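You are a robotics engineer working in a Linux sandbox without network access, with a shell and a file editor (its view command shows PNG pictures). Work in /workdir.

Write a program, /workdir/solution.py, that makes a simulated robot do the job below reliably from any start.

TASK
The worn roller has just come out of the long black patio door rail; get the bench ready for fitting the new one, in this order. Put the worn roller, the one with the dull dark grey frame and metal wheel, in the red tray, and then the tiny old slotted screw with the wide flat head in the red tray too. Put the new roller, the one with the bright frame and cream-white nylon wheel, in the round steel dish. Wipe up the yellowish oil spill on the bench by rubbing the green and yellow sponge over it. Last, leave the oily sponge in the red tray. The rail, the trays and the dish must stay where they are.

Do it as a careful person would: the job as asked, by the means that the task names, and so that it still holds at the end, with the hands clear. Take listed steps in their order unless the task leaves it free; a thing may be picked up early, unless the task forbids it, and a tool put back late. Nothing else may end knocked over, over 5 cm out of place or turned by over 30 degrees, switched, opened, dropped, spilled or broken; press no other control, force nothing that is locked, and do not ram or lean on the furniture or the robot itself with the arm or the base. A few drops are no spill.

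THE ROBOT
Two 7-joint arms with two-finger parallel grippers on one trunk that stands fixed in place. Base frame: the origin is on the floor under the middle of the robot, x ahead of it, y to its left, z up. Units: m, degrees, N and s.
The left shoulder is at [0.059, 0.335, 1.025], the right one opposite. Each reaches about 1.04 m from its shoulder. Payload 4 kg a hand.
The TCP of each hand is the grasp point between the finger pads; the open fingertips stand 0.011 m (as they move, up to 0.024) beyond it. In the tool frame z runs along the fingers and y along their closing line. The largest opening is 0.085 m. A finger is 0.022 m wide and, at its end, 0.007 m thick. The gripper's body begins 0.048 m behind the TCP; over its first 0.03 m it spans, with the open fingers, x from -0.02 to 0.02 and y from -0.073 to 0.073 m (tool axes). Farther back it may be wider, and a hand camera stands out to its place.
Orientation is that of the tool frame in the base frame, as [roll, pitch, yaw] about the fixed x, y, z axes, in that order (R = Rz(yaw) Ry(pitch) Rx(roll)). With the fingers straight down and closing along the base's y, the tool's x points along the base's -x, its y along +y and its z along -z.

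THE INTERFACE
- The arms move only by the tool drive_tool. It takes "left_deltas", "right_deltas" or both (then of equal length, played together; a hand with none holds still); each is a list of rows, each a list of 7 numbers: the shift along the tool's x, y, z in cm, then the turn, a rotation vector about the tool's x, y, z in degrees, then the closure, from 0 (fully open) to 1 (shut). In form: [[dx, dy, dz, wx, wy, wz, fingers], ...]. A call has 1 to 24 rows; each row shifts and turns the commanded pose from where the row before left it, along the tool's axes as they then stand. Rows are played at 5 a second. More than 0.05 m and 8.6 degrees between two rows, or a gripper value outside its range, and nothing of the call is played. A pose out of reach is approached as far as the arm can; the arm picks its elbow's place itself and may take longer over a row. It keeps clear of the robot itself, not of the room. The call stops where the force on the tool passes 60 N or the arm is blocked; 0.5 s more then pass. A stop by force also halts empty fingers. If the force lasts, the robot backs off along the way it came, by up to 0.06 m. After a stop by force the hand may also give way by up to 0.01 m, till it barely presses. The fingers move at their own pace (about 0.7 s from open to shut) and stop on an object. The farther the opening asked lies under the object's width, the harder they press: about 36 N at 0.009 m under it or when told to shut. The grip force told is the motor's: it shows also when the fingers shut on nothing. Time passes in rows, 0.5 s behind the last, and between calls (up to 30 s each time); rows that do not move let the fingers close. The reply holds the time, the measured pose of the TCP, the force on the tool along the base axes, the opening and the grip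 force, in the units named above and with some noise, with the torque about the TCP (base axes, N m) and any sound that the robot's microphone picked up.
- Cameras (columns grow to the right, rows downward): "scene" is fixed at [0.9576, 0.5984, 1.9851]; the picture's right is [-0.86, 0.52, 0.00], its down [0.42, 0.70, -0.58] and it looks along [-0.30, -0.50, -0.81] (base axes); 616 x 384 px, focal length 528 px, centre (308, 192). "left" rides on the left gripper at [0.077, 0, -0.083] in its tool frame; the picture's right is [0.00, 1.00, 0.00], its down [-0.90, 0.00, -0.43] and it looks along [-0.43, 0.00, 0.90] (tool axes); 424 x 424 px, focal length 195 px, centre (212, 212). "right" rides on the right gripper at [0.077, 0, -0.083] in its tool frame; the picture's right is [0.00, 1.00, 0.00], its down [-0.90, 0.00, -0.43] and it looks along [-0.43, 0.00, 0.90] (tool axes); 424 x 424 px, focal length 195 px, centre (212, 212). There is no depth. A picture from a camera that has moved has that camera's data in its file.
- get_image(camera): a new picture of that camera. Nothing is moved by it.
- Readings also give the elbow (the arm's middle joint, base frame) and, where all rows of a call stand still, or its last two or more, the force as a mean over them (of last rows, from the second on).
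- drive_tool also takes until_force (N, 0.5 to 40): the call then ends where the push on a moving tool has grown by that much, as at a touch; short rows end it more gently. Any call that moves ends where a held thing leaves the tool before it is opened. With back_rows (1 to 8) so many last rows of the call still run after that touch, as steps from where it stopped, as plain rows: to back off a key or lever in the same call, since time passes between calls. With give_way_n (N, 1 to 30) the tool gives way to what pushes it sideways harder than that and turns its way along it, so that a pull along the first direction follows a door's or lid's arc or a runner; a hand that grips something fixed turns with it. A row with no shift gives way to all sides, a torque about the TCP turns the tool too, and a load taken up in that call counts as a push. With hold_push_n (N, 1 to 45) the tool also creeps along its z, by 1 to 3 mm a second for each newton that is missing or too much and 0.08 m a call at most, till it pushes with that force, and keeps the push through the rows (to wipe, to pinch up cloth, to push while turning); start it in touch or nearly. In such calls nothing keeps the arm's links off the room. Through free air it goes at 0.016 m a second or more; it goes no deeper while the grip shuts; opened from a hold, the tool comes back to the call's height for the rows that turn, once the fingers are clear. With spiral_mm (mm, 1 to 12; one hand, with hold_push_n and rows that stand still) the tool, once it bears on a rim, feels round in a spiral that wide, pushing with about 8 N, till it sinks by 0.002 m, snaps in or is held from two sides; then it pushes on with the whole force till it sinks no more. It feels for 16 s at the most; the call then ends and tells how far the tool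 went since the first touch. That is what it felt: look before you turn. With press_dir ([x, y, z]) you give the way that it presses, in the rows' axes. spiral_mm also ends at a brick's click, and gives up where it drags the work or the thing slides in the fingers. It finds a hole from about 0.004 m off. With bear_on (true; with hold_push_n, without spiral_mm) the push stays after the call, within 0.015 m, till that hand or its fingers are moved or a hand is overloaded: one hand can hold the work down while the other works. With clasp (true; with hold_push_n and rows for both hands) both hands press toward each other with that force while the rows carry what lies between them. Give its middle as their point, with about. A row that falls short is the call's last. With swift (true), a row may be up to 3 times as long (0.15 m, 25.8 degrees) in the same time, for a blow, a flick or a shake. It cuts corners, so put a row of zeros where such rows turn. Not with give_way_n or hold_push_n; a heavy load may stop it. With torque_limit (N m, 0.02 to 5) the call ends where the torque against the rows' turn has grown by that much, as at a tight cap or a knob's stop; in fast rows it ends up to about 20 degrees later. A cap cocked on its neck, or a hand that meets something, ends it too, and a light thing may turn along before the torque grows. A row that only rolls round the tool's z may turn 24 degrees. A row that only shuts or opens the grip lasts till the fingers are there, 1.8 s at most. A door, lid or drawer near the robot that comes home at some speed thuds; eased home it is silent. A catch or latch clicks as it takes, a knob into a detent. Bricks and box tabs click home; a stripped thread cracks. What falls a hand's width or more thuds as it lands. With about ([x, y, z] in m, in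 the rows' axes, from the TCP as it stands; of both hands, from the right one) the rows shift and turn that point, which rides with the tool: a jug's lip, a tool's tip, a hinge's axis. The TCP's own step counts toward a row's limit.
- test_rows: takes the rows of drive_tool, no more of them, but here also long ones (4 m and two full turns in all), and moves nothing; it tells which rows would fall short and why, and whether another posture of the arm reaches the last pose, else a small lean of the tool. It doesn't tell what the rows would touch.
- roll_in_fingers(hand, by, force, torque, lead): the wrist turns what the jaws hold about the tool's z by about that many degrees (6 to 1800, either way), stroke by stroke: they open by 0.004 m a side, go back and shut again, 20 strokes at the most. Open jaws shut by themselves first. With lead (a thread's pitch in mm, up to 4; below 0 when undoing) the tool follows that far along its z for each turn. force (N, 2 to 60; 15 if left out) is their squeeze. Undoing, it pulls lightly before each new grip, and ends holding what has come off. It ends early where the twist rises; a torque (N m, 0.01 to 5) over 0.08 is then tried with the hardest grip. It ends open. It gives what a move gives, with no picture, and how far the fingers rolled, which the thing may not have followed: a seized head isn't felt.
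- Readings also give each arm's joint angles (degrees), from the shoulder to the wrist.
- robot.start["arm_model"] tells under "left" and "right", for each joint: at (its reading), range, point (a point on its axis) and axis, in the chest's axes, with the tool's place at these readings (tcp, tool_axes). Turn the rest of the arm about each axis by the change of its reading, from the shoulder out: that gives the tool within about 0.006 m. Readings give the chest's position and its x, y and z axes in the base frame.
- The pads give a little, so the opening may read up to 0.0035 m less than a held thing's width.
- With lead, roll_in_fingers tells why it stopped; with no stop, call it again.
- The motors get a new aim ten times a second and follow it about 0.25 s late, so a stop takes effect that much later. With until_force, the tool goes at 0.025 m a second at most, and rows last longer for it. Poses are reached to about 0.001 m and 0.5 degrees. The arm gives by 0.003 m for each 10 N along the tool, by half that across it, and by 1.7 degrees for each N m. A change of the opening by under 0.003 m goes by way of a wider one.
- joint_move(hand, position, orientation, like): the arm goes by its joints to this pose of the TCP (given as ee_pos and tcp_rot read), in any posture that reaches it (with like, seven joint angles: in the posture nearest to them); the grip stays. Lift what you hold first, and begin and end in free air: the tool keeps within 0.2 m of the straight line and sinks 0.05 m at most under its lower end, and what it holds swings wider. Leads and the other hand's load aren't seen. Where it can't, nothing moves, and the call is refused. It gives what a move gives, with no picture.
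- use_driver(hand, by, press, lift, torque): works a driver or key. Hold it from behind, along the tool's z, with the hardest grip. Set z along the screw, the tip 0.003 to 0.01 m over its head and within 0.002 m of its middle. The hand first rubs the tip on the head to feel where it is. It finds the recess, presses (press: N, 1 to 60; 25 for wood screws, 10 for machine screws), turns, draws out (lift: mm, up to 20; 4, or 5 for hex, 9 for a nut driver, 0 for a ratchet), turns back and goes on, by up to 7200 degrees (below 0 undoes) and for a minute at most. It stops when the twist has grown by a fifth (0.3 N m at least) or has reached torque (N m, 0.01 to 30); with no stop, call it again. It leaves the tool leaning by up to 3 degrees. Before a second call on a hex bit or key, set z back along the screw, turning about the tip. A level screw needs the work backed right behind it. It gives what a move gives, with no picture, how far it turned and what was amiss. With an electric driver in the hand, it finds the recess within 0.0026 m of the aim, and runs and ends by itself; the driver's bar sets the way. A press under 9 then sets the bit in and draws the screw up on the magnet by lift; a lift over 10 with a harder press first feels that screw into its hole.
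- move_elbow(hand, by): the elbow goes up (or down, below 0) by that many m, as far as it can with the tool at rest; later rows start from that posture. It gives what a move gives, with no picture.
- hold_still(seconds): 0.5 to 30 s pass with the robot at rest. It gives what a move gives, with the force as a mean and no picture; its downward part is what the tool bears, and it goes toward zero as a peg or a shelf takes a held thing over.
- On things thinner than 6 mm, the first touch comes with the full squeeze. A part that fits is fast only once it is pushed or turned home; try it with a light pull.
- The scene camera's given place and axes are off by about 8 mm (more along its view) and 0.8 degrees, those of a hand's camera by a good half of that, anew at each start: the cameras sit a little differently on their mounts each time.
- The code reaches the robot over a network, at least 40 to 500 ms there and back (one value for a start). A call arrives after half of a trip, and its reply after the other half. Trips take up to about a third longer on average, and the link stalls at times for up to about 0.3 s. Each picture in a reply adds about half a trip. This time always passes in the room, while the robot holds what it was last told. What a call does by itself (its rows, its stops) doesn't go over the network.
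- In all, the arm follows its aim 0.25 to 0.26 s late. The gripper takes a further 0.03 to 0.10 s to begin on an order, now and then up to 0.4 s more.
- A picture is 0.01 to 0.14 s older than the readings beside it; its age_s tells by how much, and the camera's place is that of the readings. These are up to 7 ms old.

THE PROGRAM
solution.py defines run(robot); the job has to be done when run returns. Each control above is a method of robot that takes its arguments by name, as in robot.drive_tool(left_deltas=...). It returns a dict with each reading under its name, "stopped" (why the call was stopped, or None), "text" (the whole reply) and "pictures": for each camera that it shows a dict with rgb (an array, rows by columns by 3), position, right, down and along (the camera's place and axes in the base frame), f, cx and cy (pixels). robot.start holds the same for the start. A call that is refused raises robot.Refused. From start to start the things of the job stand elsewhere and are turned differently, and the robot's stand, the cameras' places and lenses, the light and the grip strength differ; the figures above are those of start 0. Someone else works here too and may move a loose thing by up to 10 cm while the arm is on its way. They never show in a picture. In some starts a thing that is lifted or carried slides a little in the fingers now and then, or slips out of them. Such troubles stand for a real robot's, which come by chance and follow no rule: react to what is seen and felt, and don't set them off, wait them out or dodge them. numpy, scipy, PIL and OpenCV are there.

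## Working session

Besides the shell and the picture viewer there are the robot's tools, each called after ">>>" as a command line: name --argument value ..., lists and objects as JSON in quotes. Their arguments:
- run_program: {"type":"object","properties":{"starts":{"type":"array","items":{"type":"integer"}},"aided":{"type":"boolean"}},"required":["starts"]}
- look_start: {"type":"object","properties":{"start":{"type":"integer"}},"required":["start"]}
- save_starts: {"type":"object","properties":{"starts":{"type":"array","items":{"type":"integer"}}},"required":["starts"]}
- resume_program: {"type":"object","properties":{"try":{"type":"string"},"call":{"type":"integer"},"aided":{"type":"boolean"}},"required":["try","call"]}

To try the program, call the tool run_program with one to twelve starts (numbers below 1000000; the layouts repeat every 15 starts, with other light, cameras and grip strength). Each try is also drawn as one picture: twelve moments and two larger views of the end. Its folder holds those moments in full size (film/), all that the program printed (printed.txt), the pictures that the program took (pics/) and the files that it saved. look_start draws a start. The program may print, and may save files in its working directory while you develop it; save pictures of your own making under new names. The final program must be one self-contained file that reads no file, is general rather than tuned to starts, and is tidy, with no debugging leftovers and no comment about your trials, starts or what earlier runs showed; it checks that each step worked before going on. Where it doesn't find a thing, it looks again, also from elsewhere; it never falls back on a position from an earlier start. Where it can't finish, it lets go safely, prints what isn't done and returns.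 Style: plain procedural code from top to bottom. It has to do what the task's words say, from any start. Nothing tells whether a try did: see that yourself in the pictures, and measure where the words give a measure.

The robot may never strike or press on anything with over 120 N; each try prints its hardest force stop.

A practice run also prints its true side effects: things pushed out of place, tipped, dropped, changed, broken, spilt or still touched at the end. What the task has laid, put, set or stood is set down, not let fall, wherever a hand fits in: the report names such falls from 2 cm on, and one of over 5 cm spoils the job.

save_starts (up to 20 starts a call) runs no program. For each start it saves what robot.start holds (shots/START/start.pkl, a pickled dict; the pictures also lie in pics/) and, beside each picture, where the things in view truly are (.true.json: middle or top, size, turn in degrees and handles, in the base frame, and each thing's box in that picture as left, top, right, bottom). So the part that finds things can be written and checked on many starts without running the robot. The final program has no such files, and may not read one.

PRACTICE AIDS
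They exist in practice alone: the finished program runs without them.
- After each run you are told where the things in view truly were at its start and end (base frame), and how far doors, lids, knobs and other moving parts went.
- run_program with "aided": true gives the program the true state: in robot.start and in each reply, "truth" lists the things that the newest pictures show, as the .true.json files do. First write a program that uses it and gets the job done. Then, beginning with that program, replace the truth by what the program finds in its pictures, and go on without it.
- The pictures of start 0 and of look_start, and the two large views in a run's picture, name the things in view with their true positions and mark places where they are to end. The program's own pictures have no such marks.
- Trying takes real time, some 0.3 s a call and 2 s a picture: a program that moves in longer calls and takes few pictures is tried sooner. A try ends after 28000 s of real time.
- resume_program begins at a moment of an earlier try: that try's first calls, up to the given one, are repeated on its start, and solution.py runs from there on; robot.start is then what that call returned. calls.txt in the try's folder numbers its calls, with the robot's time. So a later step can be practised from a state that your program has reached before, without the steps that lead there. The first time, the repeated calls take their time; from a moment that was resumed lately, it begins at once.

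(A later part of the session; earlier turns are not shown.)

View /workdir/v/e0.png

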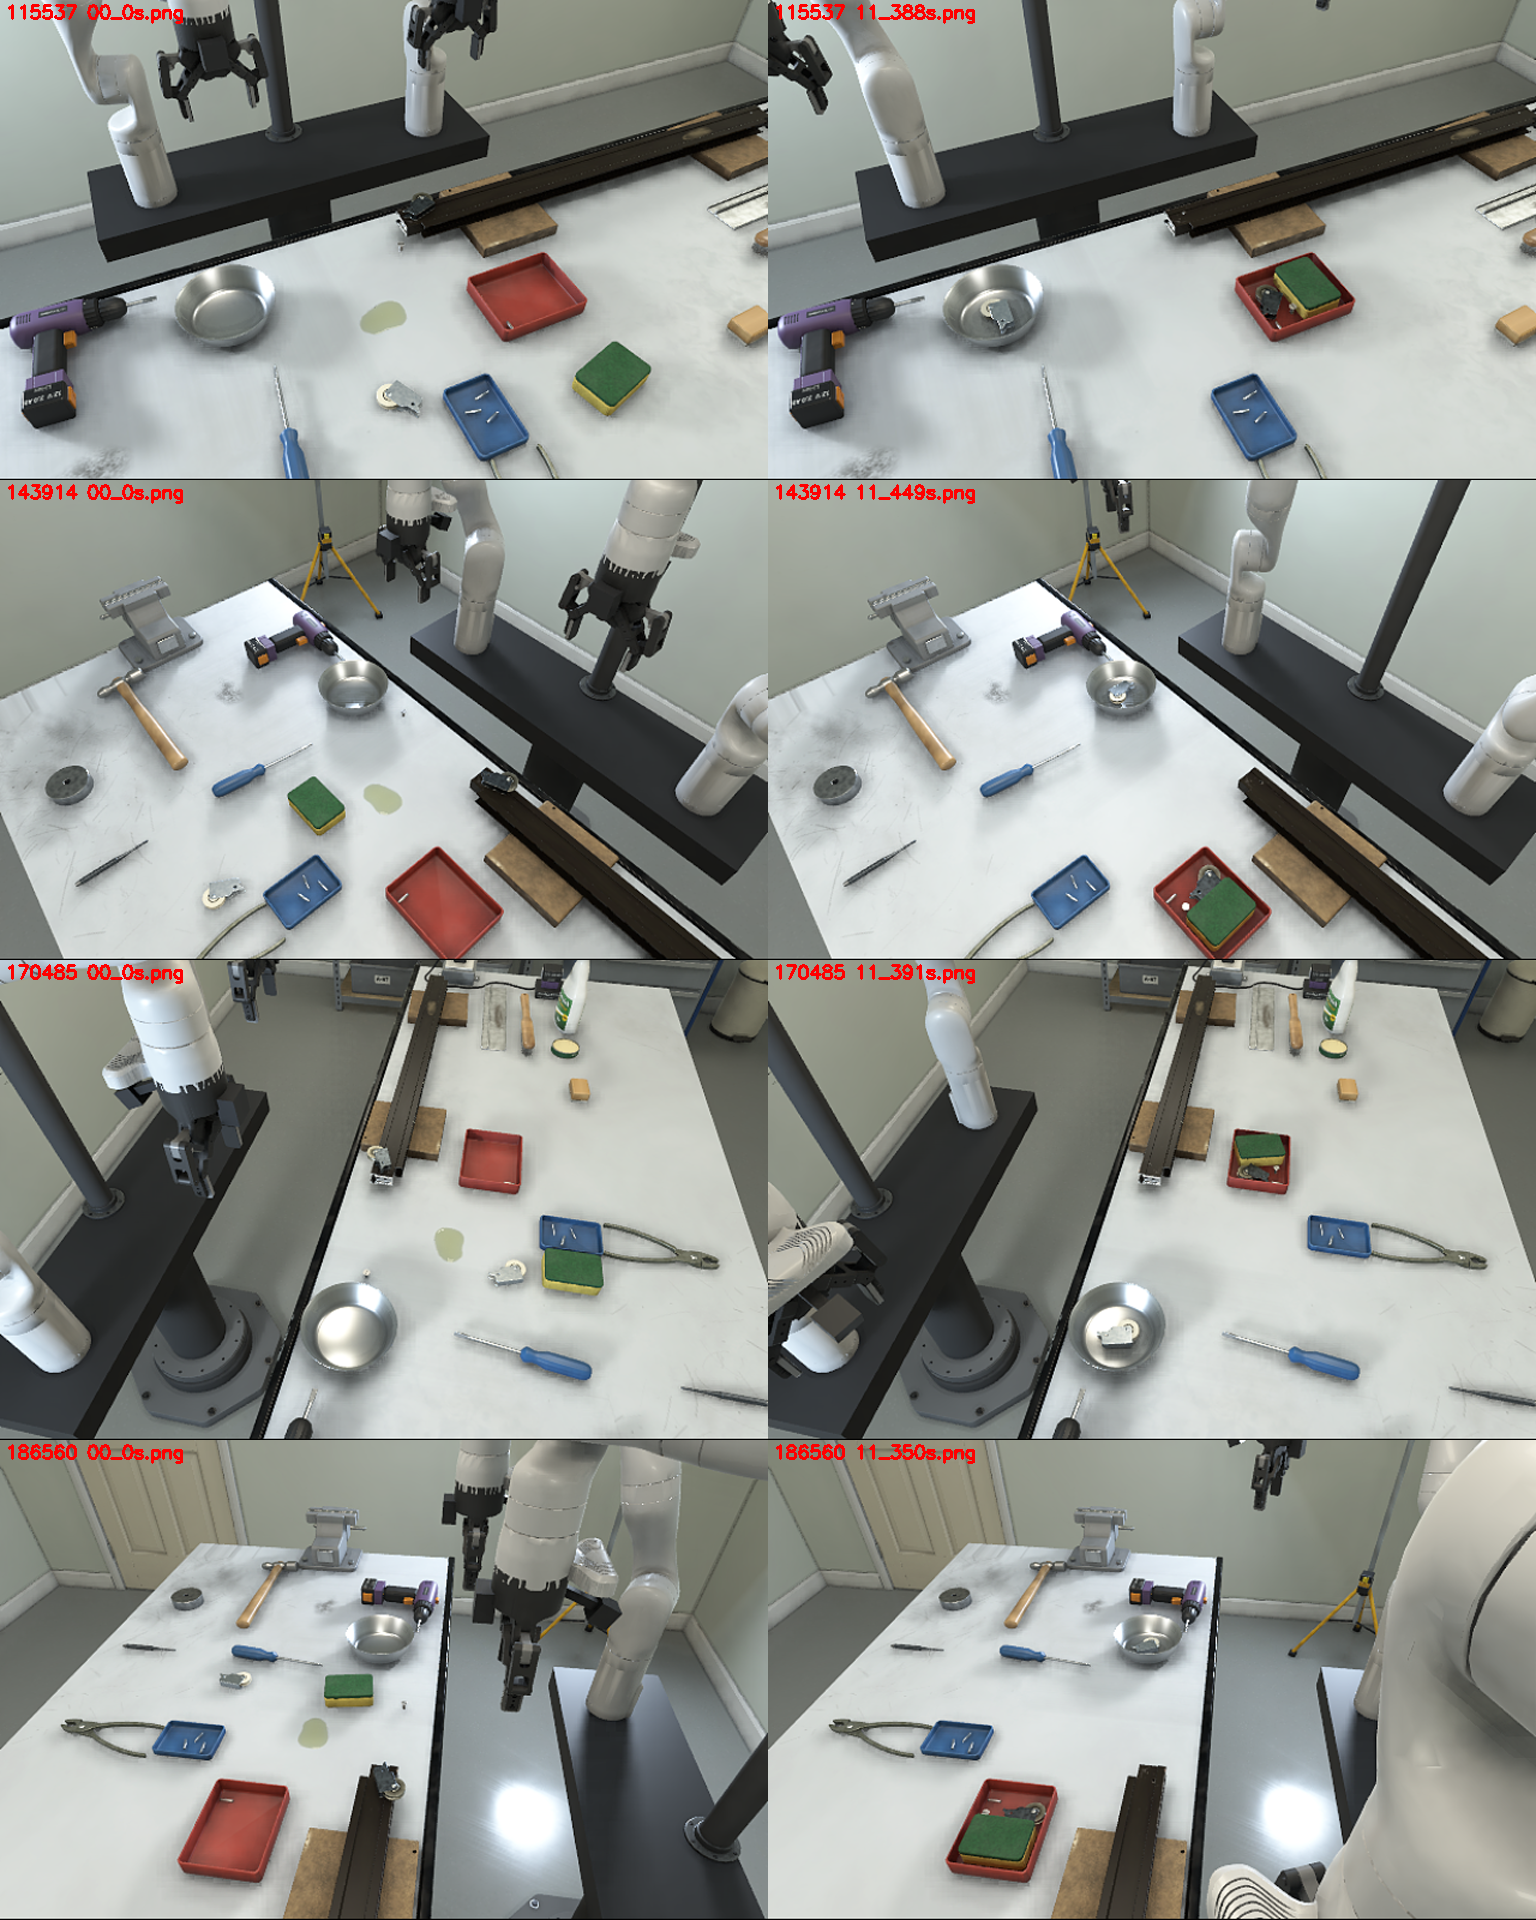

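View /workdir/v/e1.png

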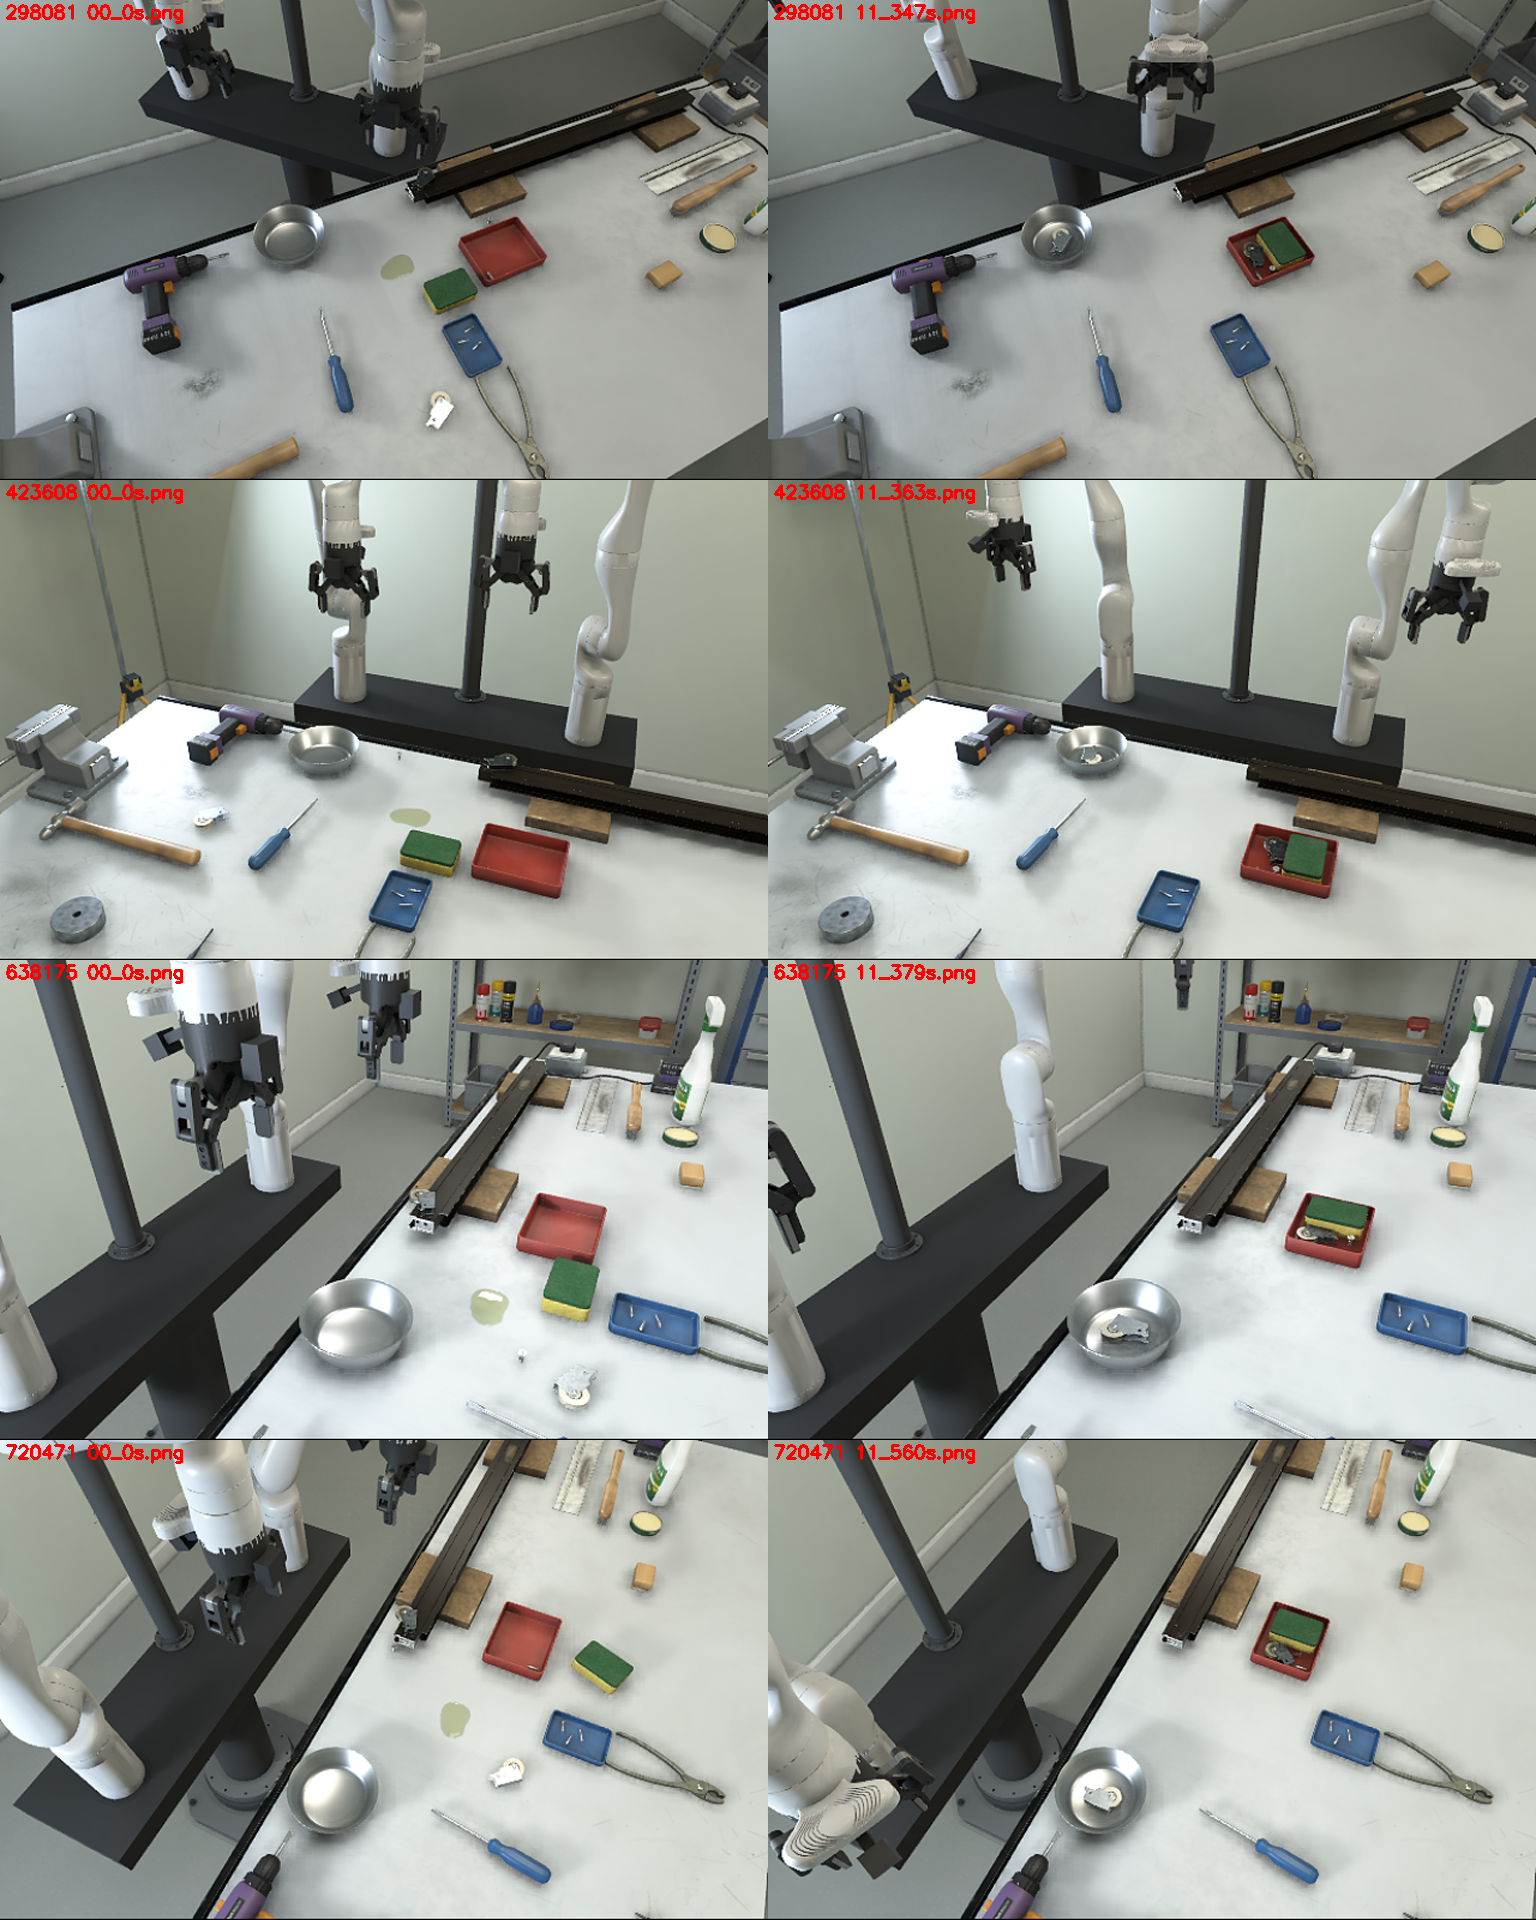

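View /workdir/v/e2.png

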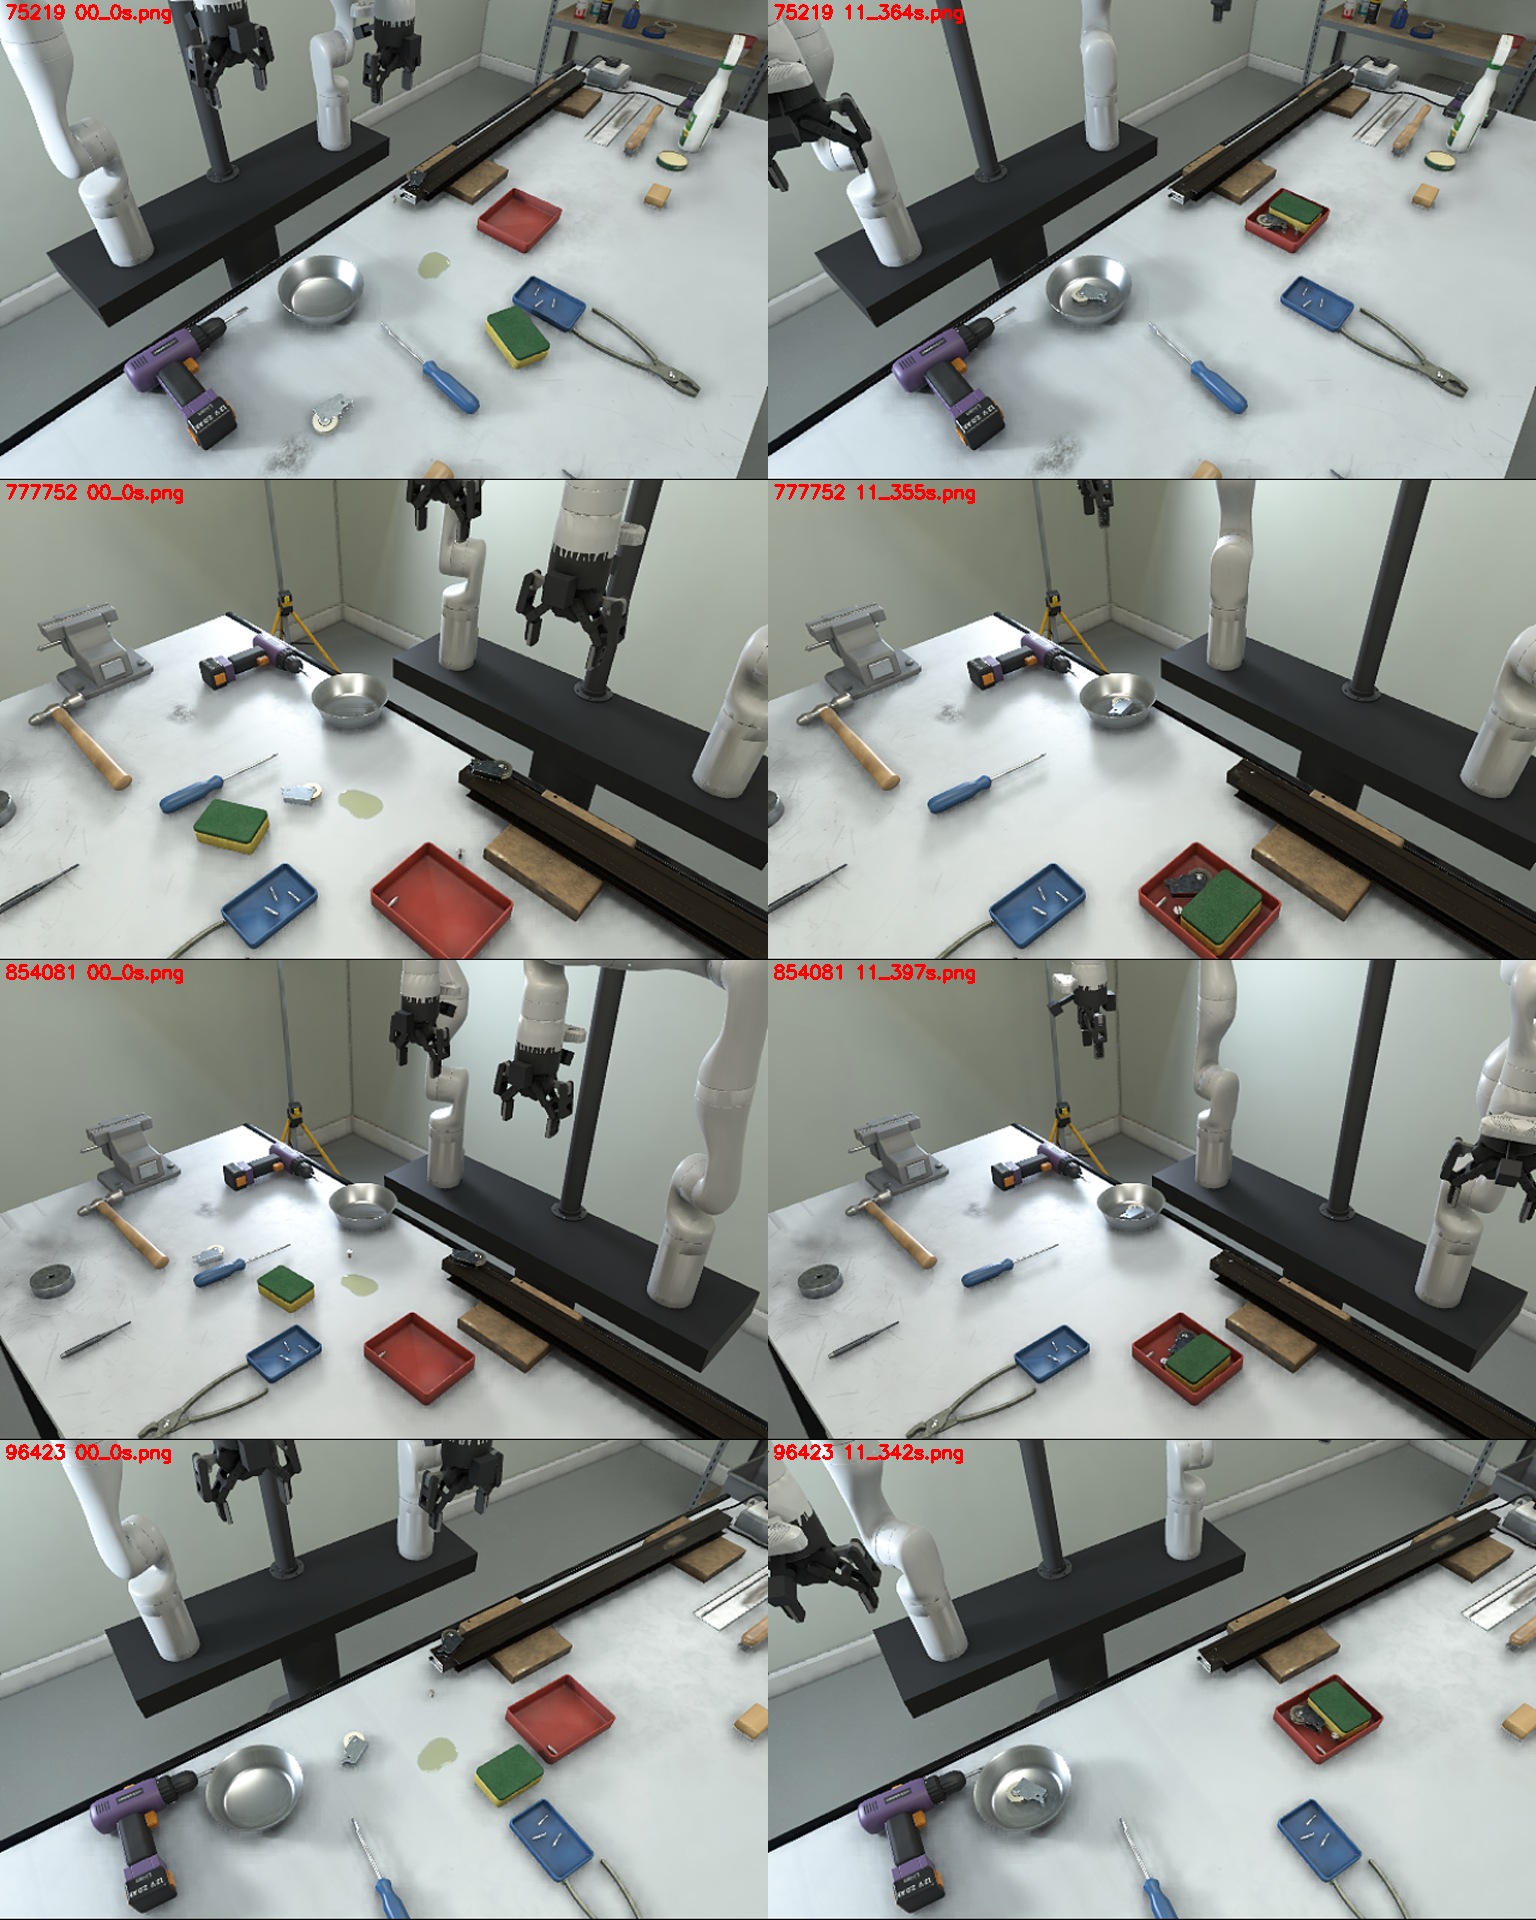

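>>> run_program --starts '[823662,138853,474674,179836,836136,117709,244900,440400,123123,781402,98987,436168]'

```text
start 823662: the program ran to its end; ended at 524 s after 217 calls; force stops 0; side effects: none; picture: runs/046_start823662/film.png
truly, at the start (base frame, m): worn door roller middle [0.568, 0.133, 0.918], turned -70.0 degrees; red scrap tray middle [0.78, 0.22, 0.875], turned -90.0 degrees; old slotted screw middle [0.704, -0.109, 0.868], turned -78.0 degrees; new nylon roller middle [0.804, -0.078, 0.867], turned 127.0 degrees; parts dish middle [0.612, -0.236, 0.882], turned 175.0 degrees; sponge middle [0.82, 0.07, 0.876]; worn wheel at the rail's vice end middle [0.552, 0.149, 0.918], turned to 0.0 degrees (shut 0.0, open 360.0); deck board offcut middle [0.588, 0.284, 0.872], turned -90.0 degrees; driver chuck middle [0.553, -0.379, 0.885], turned to -0.0 degrees (shut 0.0, open 360.0); torque collar middle [0.551, -0.406, 0.885], turned to 80.0 degrees (shut 0.0, open 240.0); direction switch middle [0.519, -0.456, 0.885], slid to 0.014 (shut 0.0, open 0.014); driver trigger middle [0.589, -0.444, 0.885], slid to -0.0 (shut 0.0, open 0.008); cordless driver middle [0.599, -0.47, 0.885], turned 86.0 degrees; patio door rail middle [0.579, 0.52, 0.898], turned -90.0 degrees
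truly, at the end (base frame, m): worn door roller middle [0.768, 0.193, 0.871], turned -1.0 degrees; red scrap tray middle [0.78, 0.22, 0.875], turned -90.0 degrees; old slotted screw middle [0.812, 0.201, 0.872], turned -47.0 degrees; new nylon roller middle [0.603, -0.235, 0.871], turned 120.0 degrees; parts dish middle [0.612, -0.236, 0.882], turned 175.0 degrees; sponge middle [0.782, 0.241, 0.88]; direction switch middle [0.519, -0.456, 0.885], slid to 0.014 (shut 0.0, open 0.014); torque collar middle [0.551, -0.406, 0.885], turned to 80.0 degrees (shut 0.0, open 240.0); patio door rail middle [0.579, 0.52, 0.898], turned -90.0 degrees; driver chuck middle [0.553, -0.379, 0.885], turned to -0.0 degrees (shut 0.0, open 360.0); cordless driver middle [0.599, -0.47, 0.885], turned 86.0 degrees; driver trigger middle [0.589, -0.444, 0.885], slid to -0.0 (shut 0.0, open 0.008); deck board offcut middle [0.588, 0.284, 0.872], turned -90.0 degrees; orange-latched battery middle [0.683, -0.476, 0.885], turned 86.0 degrees; orange front battery latch middle [0.693, -0.448, 0.885], turned to -0.0 degrees (shut 0.0, open 7.0); nylon roller wheel middle [0.622, -0.248, 0.871], turned to -2.0 degrees (shut 0.0, open 360.0)
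truly, parts that move: worn wheel at the rail's vice end turns from 0 (shut) to 360 (open) degrees: 0 at the start, 0 to 3.3 on the way, 3.3 at the end; driver chuck turns from 0 (shut) to 360 (open) degrees: -0 at the start, -0 to -0 on the way, -0 at the end; torque collar turns from 0 (shut) to 240 (open) degrees: 80 at the start, 80 to 80 on the way, 80 at the end; direction switch slides from 0 (shut) to 14 (open) mm: 14 at the start, 14 to 14 on the way, 14 at the end; driver trigger slides from 0 (shut) to 8 (open) mm: -0 at the start, -0 to -0 on the way, -0 at the end; orange front battery latch turns from 0 (shut) to 7 (open) degrees: -0 at the start, -0 to -0 on the way, -0 at the end; nylon roller wheel turns from 0 (shut) to 360 (open) degrees: -0 at the start, -2.6 to -0 on the way, -2 at the end; pliers handle turns from 0 (shut) to 26 (open) degrees: 11 at the start, 11 to 11 on the way, 11 at the end
The job is done.

start 138853: the program ran to its end; ended at 587 s after 240 calls; force stops 0; side effects: none; picture: runs/046_start138853/film.png
truly, at the start (base frame, m): worn door roller middle [0.468, 0.083, 0.918], turned -70.0 degrees; red scrap tray middle [0.68, 0.17, 0.875], turned -90.0 degrees; new nylon roller middle [0.766, -0.104, 0.867], turned 102.0 degrees; parts dish middle [0.482, -0.257, 0.882], turned -159.0 degrees; sponge middle [0.83, 0.163, 0.876]; worn wheel at the rail's vice end middle [0.452, 0.099, 0.918], turned to 0.0 degrees (shut 0.0, open 360.0); deck board offcut middle [0.488, 0.234, 0.872], turned -90.0 degrees; patio door rail middle [0.479, 0.47, 0.898], turned -90.0 degrees; driver chuck middle [0.453, -0.429, 0.885], turned to -0.0 degrees (shut 0.0, open 360.0); torque collar middle [0.451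, -0.456, 0.885], turned to 80.0 degrees (shut 0.0, open 240.0); nylon roller wheel middle [0.78, -0.123, 0.867], turned to -0.0 degrees (shut 0.0, open 360.0); driver trigger middle [0.489, -0.494, 0.885], slid to -0.0 (shut 0.0, open 0.008)
truly, at the end (base frame, m): worn door roller middle [0.68, 0.13, 0.871], turned -46.0 degrees; red scrap tray middle [0.68, 0.17, 0.875], turned -90.0 degrees; old slotted screw middle [0.711, 0.154, 0.868], turned -158.0 degrees; new nylon roller middle [0.474, -0.255, 0.871], turned 120.0 degrees; parts dish middle [0.482, -0.257, 0.882], turned -159.0 degrees; sponge middle [0.679, 0.196, 0.88]; direction switch middle [0.419, -0.506, 0.885], slid to 0.014 (shut 0.0, open 0.014); patio door rail middle [0.479, 0.47, 0.898], turned -90.0 degrees; torque collar middle [0.451, -0.456, 0.885], turned to 80.0 degrees (shut 0.0, open 240.0); driver chuck middle [0.453, -0.429, 0.885], turned to -0.0 degrees (shut 0.0, open 360.0); cordless driver middle [0.499, -0.52, 0.885], turned 86.0 degrees; driver trigger middle [0.489, -0.494, 0.885], slid to -0.0 (shut 0.0, open 0.008); orange front battery latch middle [0.593, -0.498, 0.885], turned to -0.0 degrees (shut 0.0, open 7.0); orange-latched battery middle [0.583, -0.526, 0.885], turned 86.0 degrees; nylon roller wheel middle [0.493, -0.269, 0.871], turned to -3.8 degrees (shut 0.0, open 360.0); deck board offcut middle [0.488, 0.234, 0.872], turned -90.0 degrees
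truly, parts that move: worn wheel at the rail's vice end turns from 0 (shut) to 360 (open) degrees: 0 at the start, 0 to 3.3 on the way, 3.2 at the end; driver chuck turns from 0 (shut) to 360 (open) degrees: -0 at the start, -0 to -0 on the way, -0 at the end; torque collar turns from 0 (shut) to 240 (open) degrees: 80 at the start, 80 to 80 on the way, 80 at the end; nylon roller wheel turns from 0 (shut) to 360 (open) degrees: -0 at the start, -4.2 to -0 on the way, -3.8 at the end; driver trigger slides from 0 (shut) to 8 (open) mm: -0 at the start, -0 to -0 on the way, -0 at the end; orange front battery latch turns from 0 (shut) to 7 (open) degrees: -0 at the start, -0 to -0 on the way, -0 at the end; direction switch slides from 0 (shut) to 14 (open) mm: 14 at the start, 14 to 14 on the way, 14 at the end; pliers handle turns from 0 (shut) to 26 (open) degrees: 11 at the start, 11 to 11 on the way, 11 at the end
The job is done.

start 474674: the program ran to its end; ended at 380 s after 170 calls; force stops 0; side effects: none; picture: runs/046_start474674/film.png
truly, at the start (base frame, m): worn door roller middle [0.568, 0.133, 0.918], turned -70.0 degrees; red scrap tray middle [0.78, 0.22, 0.875], turned -90.0 degrees; new nylon roller middle [0.993, -0.087, 0.867], turned 128.0 degrees; parts dish middle [0.576, -0.211, 0.882], turned -73.0 degrees; sponge middle [0.82, 0.07, 0.876]; worn wheel at the rail's vice end middle [0.552, 0.149, 0.918], turned to 0.0 degrees (shut 0.0, open 360.0); deck board offcut middle [0.588, 0.284, 0.872], turned -90.0 degrees; driver chuck middle [0.553, -0.379, 0.885], turned to -0.0 degrees (shut 0.0, open 360.0)
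truly, at the end (base frame, m): worn door roller middle [0.768, 0.195, 0.871], turned 0.0 degrees; red scrap tray middle [0.78, 0.22, 0.875], turned -90.0 degrees; old slotted screw middle [0.818, 0.202, 0.872], turned 93.0 degrees; new nylon roller middle [0.575, -0.221, 0.871], turned -164.0 degrees; parts dish middle [0.576, -0.211, 0.882], turned -73.0 degrees; sponge middle [0.784, 0.243, 0.88]; direction switch middle [0.519, -0.456, 0.885], slid to 0.014 (shut 0.0, open 0.014); torque collar middle [0.551, -0.406, 0.885], turned to 80.0 degrees (shut 0.0, open 240.0); driver chuck middle [0.553, -0.379, 0.885], turned to -0.0 degrees (shut 0.0, open 360.0); patio door rail middle [0.579, 0.52, 0.898], turned -90.0 degrees; cordless driver middle [0.599, -0.47, 0.885], turned 86.0 degrees; driver trigger middle [0.589, -0.444, 0.885], slid to -0.0 (shut 0.0, open 0.008); deck board offcut middle [0.588, 0.284, 0.872], turned -90.0 degrees; nylon roller wheel middle [0.593, -0.206, 0.871], turned to -12.7 degrees (shut 0.0, open 360.0)
truly, parts that move: worn wheel at the rail's vice end turns from 0 (shut) to 360 (open) degrees: 0 at the start, 0 to 1.9 on the way, 1.9 at the end; driver chuck turns from 0 (shut) to 360 (open) degrees: -0 at the start, -0 to -0 on the way, -0 at the end; direction switch slides from 0 (shut) to 14 (open) mm: 14 at the start, 14 to 14 on the way, 14 at the end; torque collar turns from 0 (shut) to 240 (open) degrees: 80 at the start, 80 to 80 on the way, 80 at the end; driver trigger slides from 0 (shut) to 8 (open) mm: -0 at the start, -0 to -0 on the way, -0 at the end; orange front battery latch turns from 0 (shut) to 7 (open) degrees: -0 at the start, -0 to -0 on the way, -0 at the end; nylon roller wheel turns from 0 (shut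) to 360 (open) degrees: -0 at the start, -13.1 to -0 on the way, -12.7 at the end; pliers handle turns from 0 (shut) to 26 (open) degrees: 11 at the start, 11 to 11 on the way, 11 at the end
The job is done.

start 179836: the program ran to its end; ended at 125 s after 63 calls; force stops 0; side effects: sponge was laid on the spill, not wiped over it; picture: runs/046_start179836/film.png
truly, at the start (base frame, m): worn door roller middle [0.307, 0.495, 0.918], turned -25.0 degrees; red scrap tray middle [0.396, 0.707, 0.875], turned -45.0 degrees; old slotted screw middle [0.319, 0.665, 0.868], turned -155.0 degrees; new nylon roller middle [0.768, 0.679, 0.867], turned -18.0 degrees; parts dish middle [0.532, 0.271, 0.882], turned -179.0 degrees; sponge middle [0.53, 0.63, 0.876]; worn wheel at the rail's vice end middle [0.285, 0.496, 0.918], turned to 0.0 degrees (shut 0.0, open 360.0); driver chuck middle [0.659, 0.124, 0.885], turned to -0.0 degrees (shut 0.0, open 360.0); torque collar middle [0.677, 0.103, 0.885], turned to 80.0 degrees (shut 0.0, open 240.0); direction switch middle [0.69, 0.045, 0.885], slid to 0.014 (shut 0.0, open 0.014); driver trigger middle [0.73, 0.103, 0.885], slid to -0.0 (shut 0.0, open 0.008); cordless driver middle [0.755, 0.092, 0.885], turned 131.0 degrees
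truly, at the end (base frame, m): worn door roller middle [0.307, 0.495, 0.918], turned -25.0 degrees; red scrap tray middle [0.396, 0.707, 0.875], turned -45.0 degrees; old slotted screw middle [0.319, 0.665, 0.868], turned -155.0 degrees; new nylon roller middle [0.768, 0.679, 0.867], turned -18.0 degrees; parts dish middle [0.532, 0.271, 0.882], turned -179.0 degrees; sponge middle [0.53, 0.63, 0.876]; driver chuck middle [0.659, 0.124, 0.885], turned to -0.0 degrees (shut 0.0, open 360.0); worn wheel at the rail's vice end middle [0.285, 0.496, 0.918], turned to 0.0 degrees (shut 0.0, open 360.0); torque collar middle [0.677, 0.103, 0.885], turned to 80.0 degrees (shut 0.0, open 240.0); driver trigger middle [0.73, 0.103, 0.885], slid to -0.0 (shut 0.0, open 0.008); flat screwdriver middle [0.739, 0.464, 0.873], turned -142.0 degrees; orange front battery latch middle [0.806, 0.173, 0.885], turned to -0.0 degrees (shut 0.0, open 7.0); cordless driver middle [0.755, 0.092, 0.885], turned 131.0 degrees; orange-latched battery middle [0.819, 0.147, 0.885], turned 131.0 degrees; new hollow rivet middle [0.592, 0.689, 0.866], turned -127.0 degrees; new hollow rivet middle [0.62, 0.684, 0.866], turned -149.0 degrees
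truly, parts that move: worn wheel at the rail's vice end turns from 0 (shut) to 360 (open) degrees: 0 at the start, 0 to 0 on the way, 0 at the end; driver chuck turns from 0 (shut) to 360 (open) degrees: -0 at the start, -0 to -0 on the way, -0 at the end; torque collar turns from 0 (shut) to 240 (open) degrees: 80 at the start, 80 to 80 on the way, 80 at the end; direction switch slides from 0 (shut) to 14 (open) mm: 14 at the start, 14 to 14 on the way, 14 at the end; driver trigger slides from 0 (shut) to 8 (open) mm: -0 at the start, -0 to -0 on the way, -0 at the end; orange front battery latch turns from 0 (shut) to 7 (open) degrees: -0 at the start, -0 to -0 on the way, -0 at the end
Stopped: the bench is not where it was seen. Not done: worn roller into the red tray; screw into the red tray; new roller into the dish; wiping up the oil; sponge into the red tray; the last check.

start 836136: the program ran to its end; ended at 604 s after 219 calls; force stops 0; side effects: none; picture: runs/046_start836136/film.png
truly, at the start (base frame, m): worn door roller middle [0.468, 0.133, 0.918], turned -70.0 degrees; red scrap tray middle [0.68, 0.22, 0.875], turned -90.0 degrees; old slotted screw middle [0.454, 0.097, 0.868], turned 40.0 degrees; new nylon roller middle [0.739, -0.071, 0.867], turned -140.0 degrees; parts dish middle [0.488, -0.228, 0.882], turned -139.0 degrees; sponge middle [0.84, 0.222, 0.876]; worn wheel at the rail's vice end middle [0.452, 0.149, 0.918], turned to 0.0 degrees (shut 0.0, open 360.0); deck board offcut middle [0.488, 0.284, 0.872], turned -90.0 degrees; driver chuck middle [0.453, -0.379, 0.885], turned to -0.0 degrees (shut 0.0, open 360.0); patio door rail middle [0.479, 0.52, 0.898], turned -90.0 degrees; torque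 collar middle [0.451, -0.406, 0.885], turned to 80.0 degrees (shut 0.0, open 240.0)
truly, at the end (base frame, m): worn door roller middle [0.679, 0.179, 0.871], turned -45.0 degrees; red scrap tray middle [0.68, 0.22, 0.875], turned -90.0 degrees; old slotted screw middle [0.715, 0.203, 0.868], turned 108.0 degrees; new nylon roller middle [0.485, -0.235, 0.871], turned -165.0 degrees; parts dish middle [0.488, -0.228, 0.882], turned -139.0 degrees; sponge middle [0.677, 0.244, 0.88]; direction switch middle [0.419, -0.456, 0.885], slid to 0.014 (shut 0.0, open 0.014); torque collar middle [0.451, -0.406, 0.885], turned to 80.0 degrees (shut 0.0, open 240.0); patio door rail middle [0.479, 0.52, 0.898], turned -90.0 degrees; cordless driver middle [0.499, -0.47, 0.885], turned 86.0 degrees; driver chuck middle [0.453, -0.379, 0.885], turned to -0.0 degrees (shut 0.0, open 360.0); driver trigger middle [0.489, -0.444, 0.885], slid to -0.0 (shut 0.0, open 0.008); orange-latched battery middle [0.583, -0.476, 0.885], turned 86.0 degrees; deck board offcut middle [0.488, 0.284, 0.872], turned -90.0 degrees; orange front battery latch middle [0.593, -0.448, 0.885], turned to -0.0 degrees (shut 0.0, open 7.0); nylon roller wheel middle [0.502, -0.22, 0.871], turned to -0.5 degrees (shut 0.0, open 360.0)
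truly, parts that move: worn wheel at the rail's vice end turns from 0 (shut) to 360 (open) degrees: 0 at the start, 0 to 1.1 on the way, 1.1 at the end; driver chuck turns from 0 (shut) to 360 (open) degrees: -0 at the start, -0 to -0 on the way, -0 at the end; torque collar turns from 0 (shut) to 240 (open) degrees: 80 at the start, 80 to 80 on the way, 80 at the end; direction switch slides from 0 (shut) to 14 (open) mm: 14 at the start, 14 to 14 on the way, 14 at the end; driver trigger slides from 0 (shut) to 8 (open) mm: -0 at the start, -0 to -0 on the way, -0 at the end; orange front battery latch turns from 0 (shut) to 7 (open) degrees: -0 at the start, -0 to -0 on the way, -0 at the end; nylon roller wheel turns from 0 (shut) to 360 (open) degrees: -0 at the start, -0.7 to -0 on the way, -0.5 at the end; pliers handle turns from 0 (shut) to 26 (open) degrees: 11 at the start, 11 to 11 on the way, 11 at the end
The job is done.

start 117709: the program ran to its end; ended at 417 s after 172 calls; force stops 0; side effects: none; picture: runs/046_start117709/film.png
truly, at the start (base frame, m): worn door roller middle [0.468, 0.083, 0.918], turned -70.0 degrees; red scrap tray middle [0.68, 0.17, 0.875], turned -90.0 degrees; old slotted screw middle [0.452, -0.176, 0.868], turned -177.0 degrees; new nylon roller middle [0.927, -0.079, 0.867], turned 150.0 degrees; parts dish middle [0.495, -0.289, 0.882], turned 102.0 degrees; sponge middle [0.726, -0.108, 0.876]; worn wheel at the rail's vice end middle [0.452, 0.099, 0.918], turned to 0.0 degrees (shut 0.0, open 360.0); deck board offcut middle [0.488, 0.234, 0.872], turned -90.0 degrees; driver chuck middle [0.453, -0.429, 0.885], turned to -0.0 degrees (shut 0.0, open 360.0); torque collar middle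 [0.451, -0.456, 0.885], turned to 80.0 degrees (shut 0.0, open 240.0); direction switch middle [0.419, -0.506, 0.885], slid to 0.014 (shut 0.0, open 0.014); driver trigger middle [0.489, -0.494, 0.885], slid to -0.0 (shut 0.0, open 0.008); old hollow rivet middle [0.72, 0.12, 0.866], turned -90.0 degrees; cordless driver middle [0.499, -0.52, 0.885], turned 86.0 degrees; patio door rail middle [0.479, 0.47, 0.898], turned -90.0 degrees; orange front battery latch middle [0.593, -0.498, 0.885], turned to -0.0 degrees (shut 0.0, open 7.0)
truly, at the end (base frame, m): worn door roller middle [0.681, 0.129, 0.871], turned -45.0 degrees; red scrap tray middle [0.68, 0.17, 0.875], turned -90.0 degrees; old slotted screw middle [0.708, 0.152, 0.872], turned -104.0 degrees; new nylon roller middle [0.49, -0.296, 0.871], turned -166.0 degrees; parts dish middle [0.495, -0.289, 0.882], turned 102.0 degrees; sponge middle [0.681, 0.192, 0.88]; direction switch middle [0.419, -0.506, 0.885], slid to 0.014 (shut 0.0, open 0.014); torque collar middle [0.451, -0.456, 0.885], turned to 80.0 degrees (shut 0.0, open 240.0); patio door rail middle [0.479, 0.47, 0.898], turned -90.0 degrees; driver chuck middle [0.453, -0.429, 0.885], turned to -0.0 degrees (shut 0.0, open 360.0); cordless driver middle [0.499, -0.52, 0.885], turned 86.0 degrees; driver trigger middle [0.489, -0.494, 0.885], slid to -0.0 (shut 0.0, open 0.008); orange front battery latch middle [0.593, -0.498, 0.885], turned to -0.0 degrees (shut 0.0, open 7.0); orange-latched battery middle [0.583, -0.526, 0.885], turned 86.0 degrees; nylon roller wheel middle [0.508, -0.281, 0.871], turned to -7.4 degrees (shut 0.0, open 360.0); deck board offcut middle [0.488, 0.234, 0.872], turned -90.0 degrees
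truly, parts that move: worn wheel at the rail's vice end turns from 0 (shut) to 360 (open) degrees: 0 at the start, 0 to 2 on the way, 2 at the end; driver chuck turns from 0 (shut) to 360 (open) degrees: -0 at the start, -0 to -0 on the way, -0 at the end; torque collar turns from 0 (shut) to 240 (open) degrees: 80 at the start, 80 to 80 on the way, 80 at the end; direction switch slides from 0 (shut) to 14 (open) mm: 14 at the start, 14 to 14 on the way, 14 at the end; driver trigger slides from 0 (shut) to 8 (open) mm: -0 at the start, -0 to -0 on the way, -0 at the end; orange front battery latch turns from 0 (shut) to 7 (open) degrees: -0 at the start, -0 to -0 on the way, -0 at the end; nylon roller wheel turns from 0 (shut) to 360 (open) degrees: -0 at the start, -7.4 to -0 on the way, -7.4 at the end; pliers handle turns from 0 (shut) to 26 (open) degrees: 11 at the start, 11 to 11 on the way, 11 at the end
The job is done.

start 244900: the program ran to its end; ended at 352 s after 146 calls; force stops 0; side effects: none; picture: runs/046_start244900/film.png
truly, at the start (base frame, m): worn door roller middle [0.568, 0.083, 0.918], turned -70.0 degrees; red scrap tray middle [0.78, 0.17, 0.875], turned -90.0 degrees; old slotted screw middle [0.586, -0.149, 0.868], turned -101.0 degrees; new nylon roller middle [0.822, -0.104, 0.867], turned -160.0 degrees; parts dish middle [0.584, -0.263, 0.882], turned -164.0 degrees; sponge middle [0.932, -0.079, 0.876]; worn wheel at the rail's vice end middle [0.552, 0.099, 0.918], turned to 0.0 degrees (shut 0.0, open 360.0); deck board offcut middle [0.588, 0.234, 0.872], turned -90.0 degrees; driver chuck middle [0.553, -0.429, 0.885], turned to -0.0 degrees (shut 0.0, open 360.0); torque collar middle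 [0.551, -0.456, 0.885], turned to 80.0 degrees (shut 0.0, open 240.0); direction switch middle [0.519, -0.506, 0.885], slid to 0.014 (shut 0.0, open 0.014); patio door rail middle [0.579, 0.47, 0.898], turned -90.0 degrees; driver trigger middle [0.589, -0.494, 0.885], slid to -0.0 (shut 0.0, open 0.008); cordless driver middle [0.599, -0.52, 0.885], turned 86.0 degrees; old hollow rivet middle [0.82, 0.12, 0.866], turned -90.0 degrees
truly, at the end (base frame, m): worn door roller middle [0.769, 0.146, 0.871], turned 0.0 degrees; red scrap tray middle [0.78, 0.171, 0.875], turned -90.0 degrees; old slotted screw middle [0.815, 0.154, 0.872], turned -26.0 degrees; new nylon roller middle [0.582, -0.271, 0.871], turned -165.0 degrees; parts dish middle [0.584, -0.263, 0.882], turned -164.0 degrees; sponge middle [0.781, 0.193, 0.88]; direction switch middle [0.519, -0.506, 0.885], slid to 0.014 (shut 0.0, open 0.014); torque collar middle [0.551, -0.456, 0.885], turned to 80.0 degrees (shut 0.0, open 240.0); driver chuck middle [0.553, -0.429, 0.885], turned to -0.0 degrees (shut 0.0, open 360.0); patio door rail middle [0.579, 0.47, 0.898], turned -90.0 degrees; cordless driver middle [0.599, -0.52, 0.885], turned 86.0 degrees; driver trigger middle [0.589, -0.494, 0.885], slid to -0.0 (shut 0.0, open 0.008); nylon roller wheel middle [0.599, -0.256, 0.871], turned to -0.0 degrees (shut 0.0, open 360.0); deck board offcut middle [0.588, 0.234, 0.872], turned -90.0 degrees; orange front battery latch middle [0.693, -0.498, 0.885], turned to -0.0 degrees (shut 0.0, open 7.0); orange-latched battery middle [0.683, -0.526, 0.885], turned 86.0 degrees
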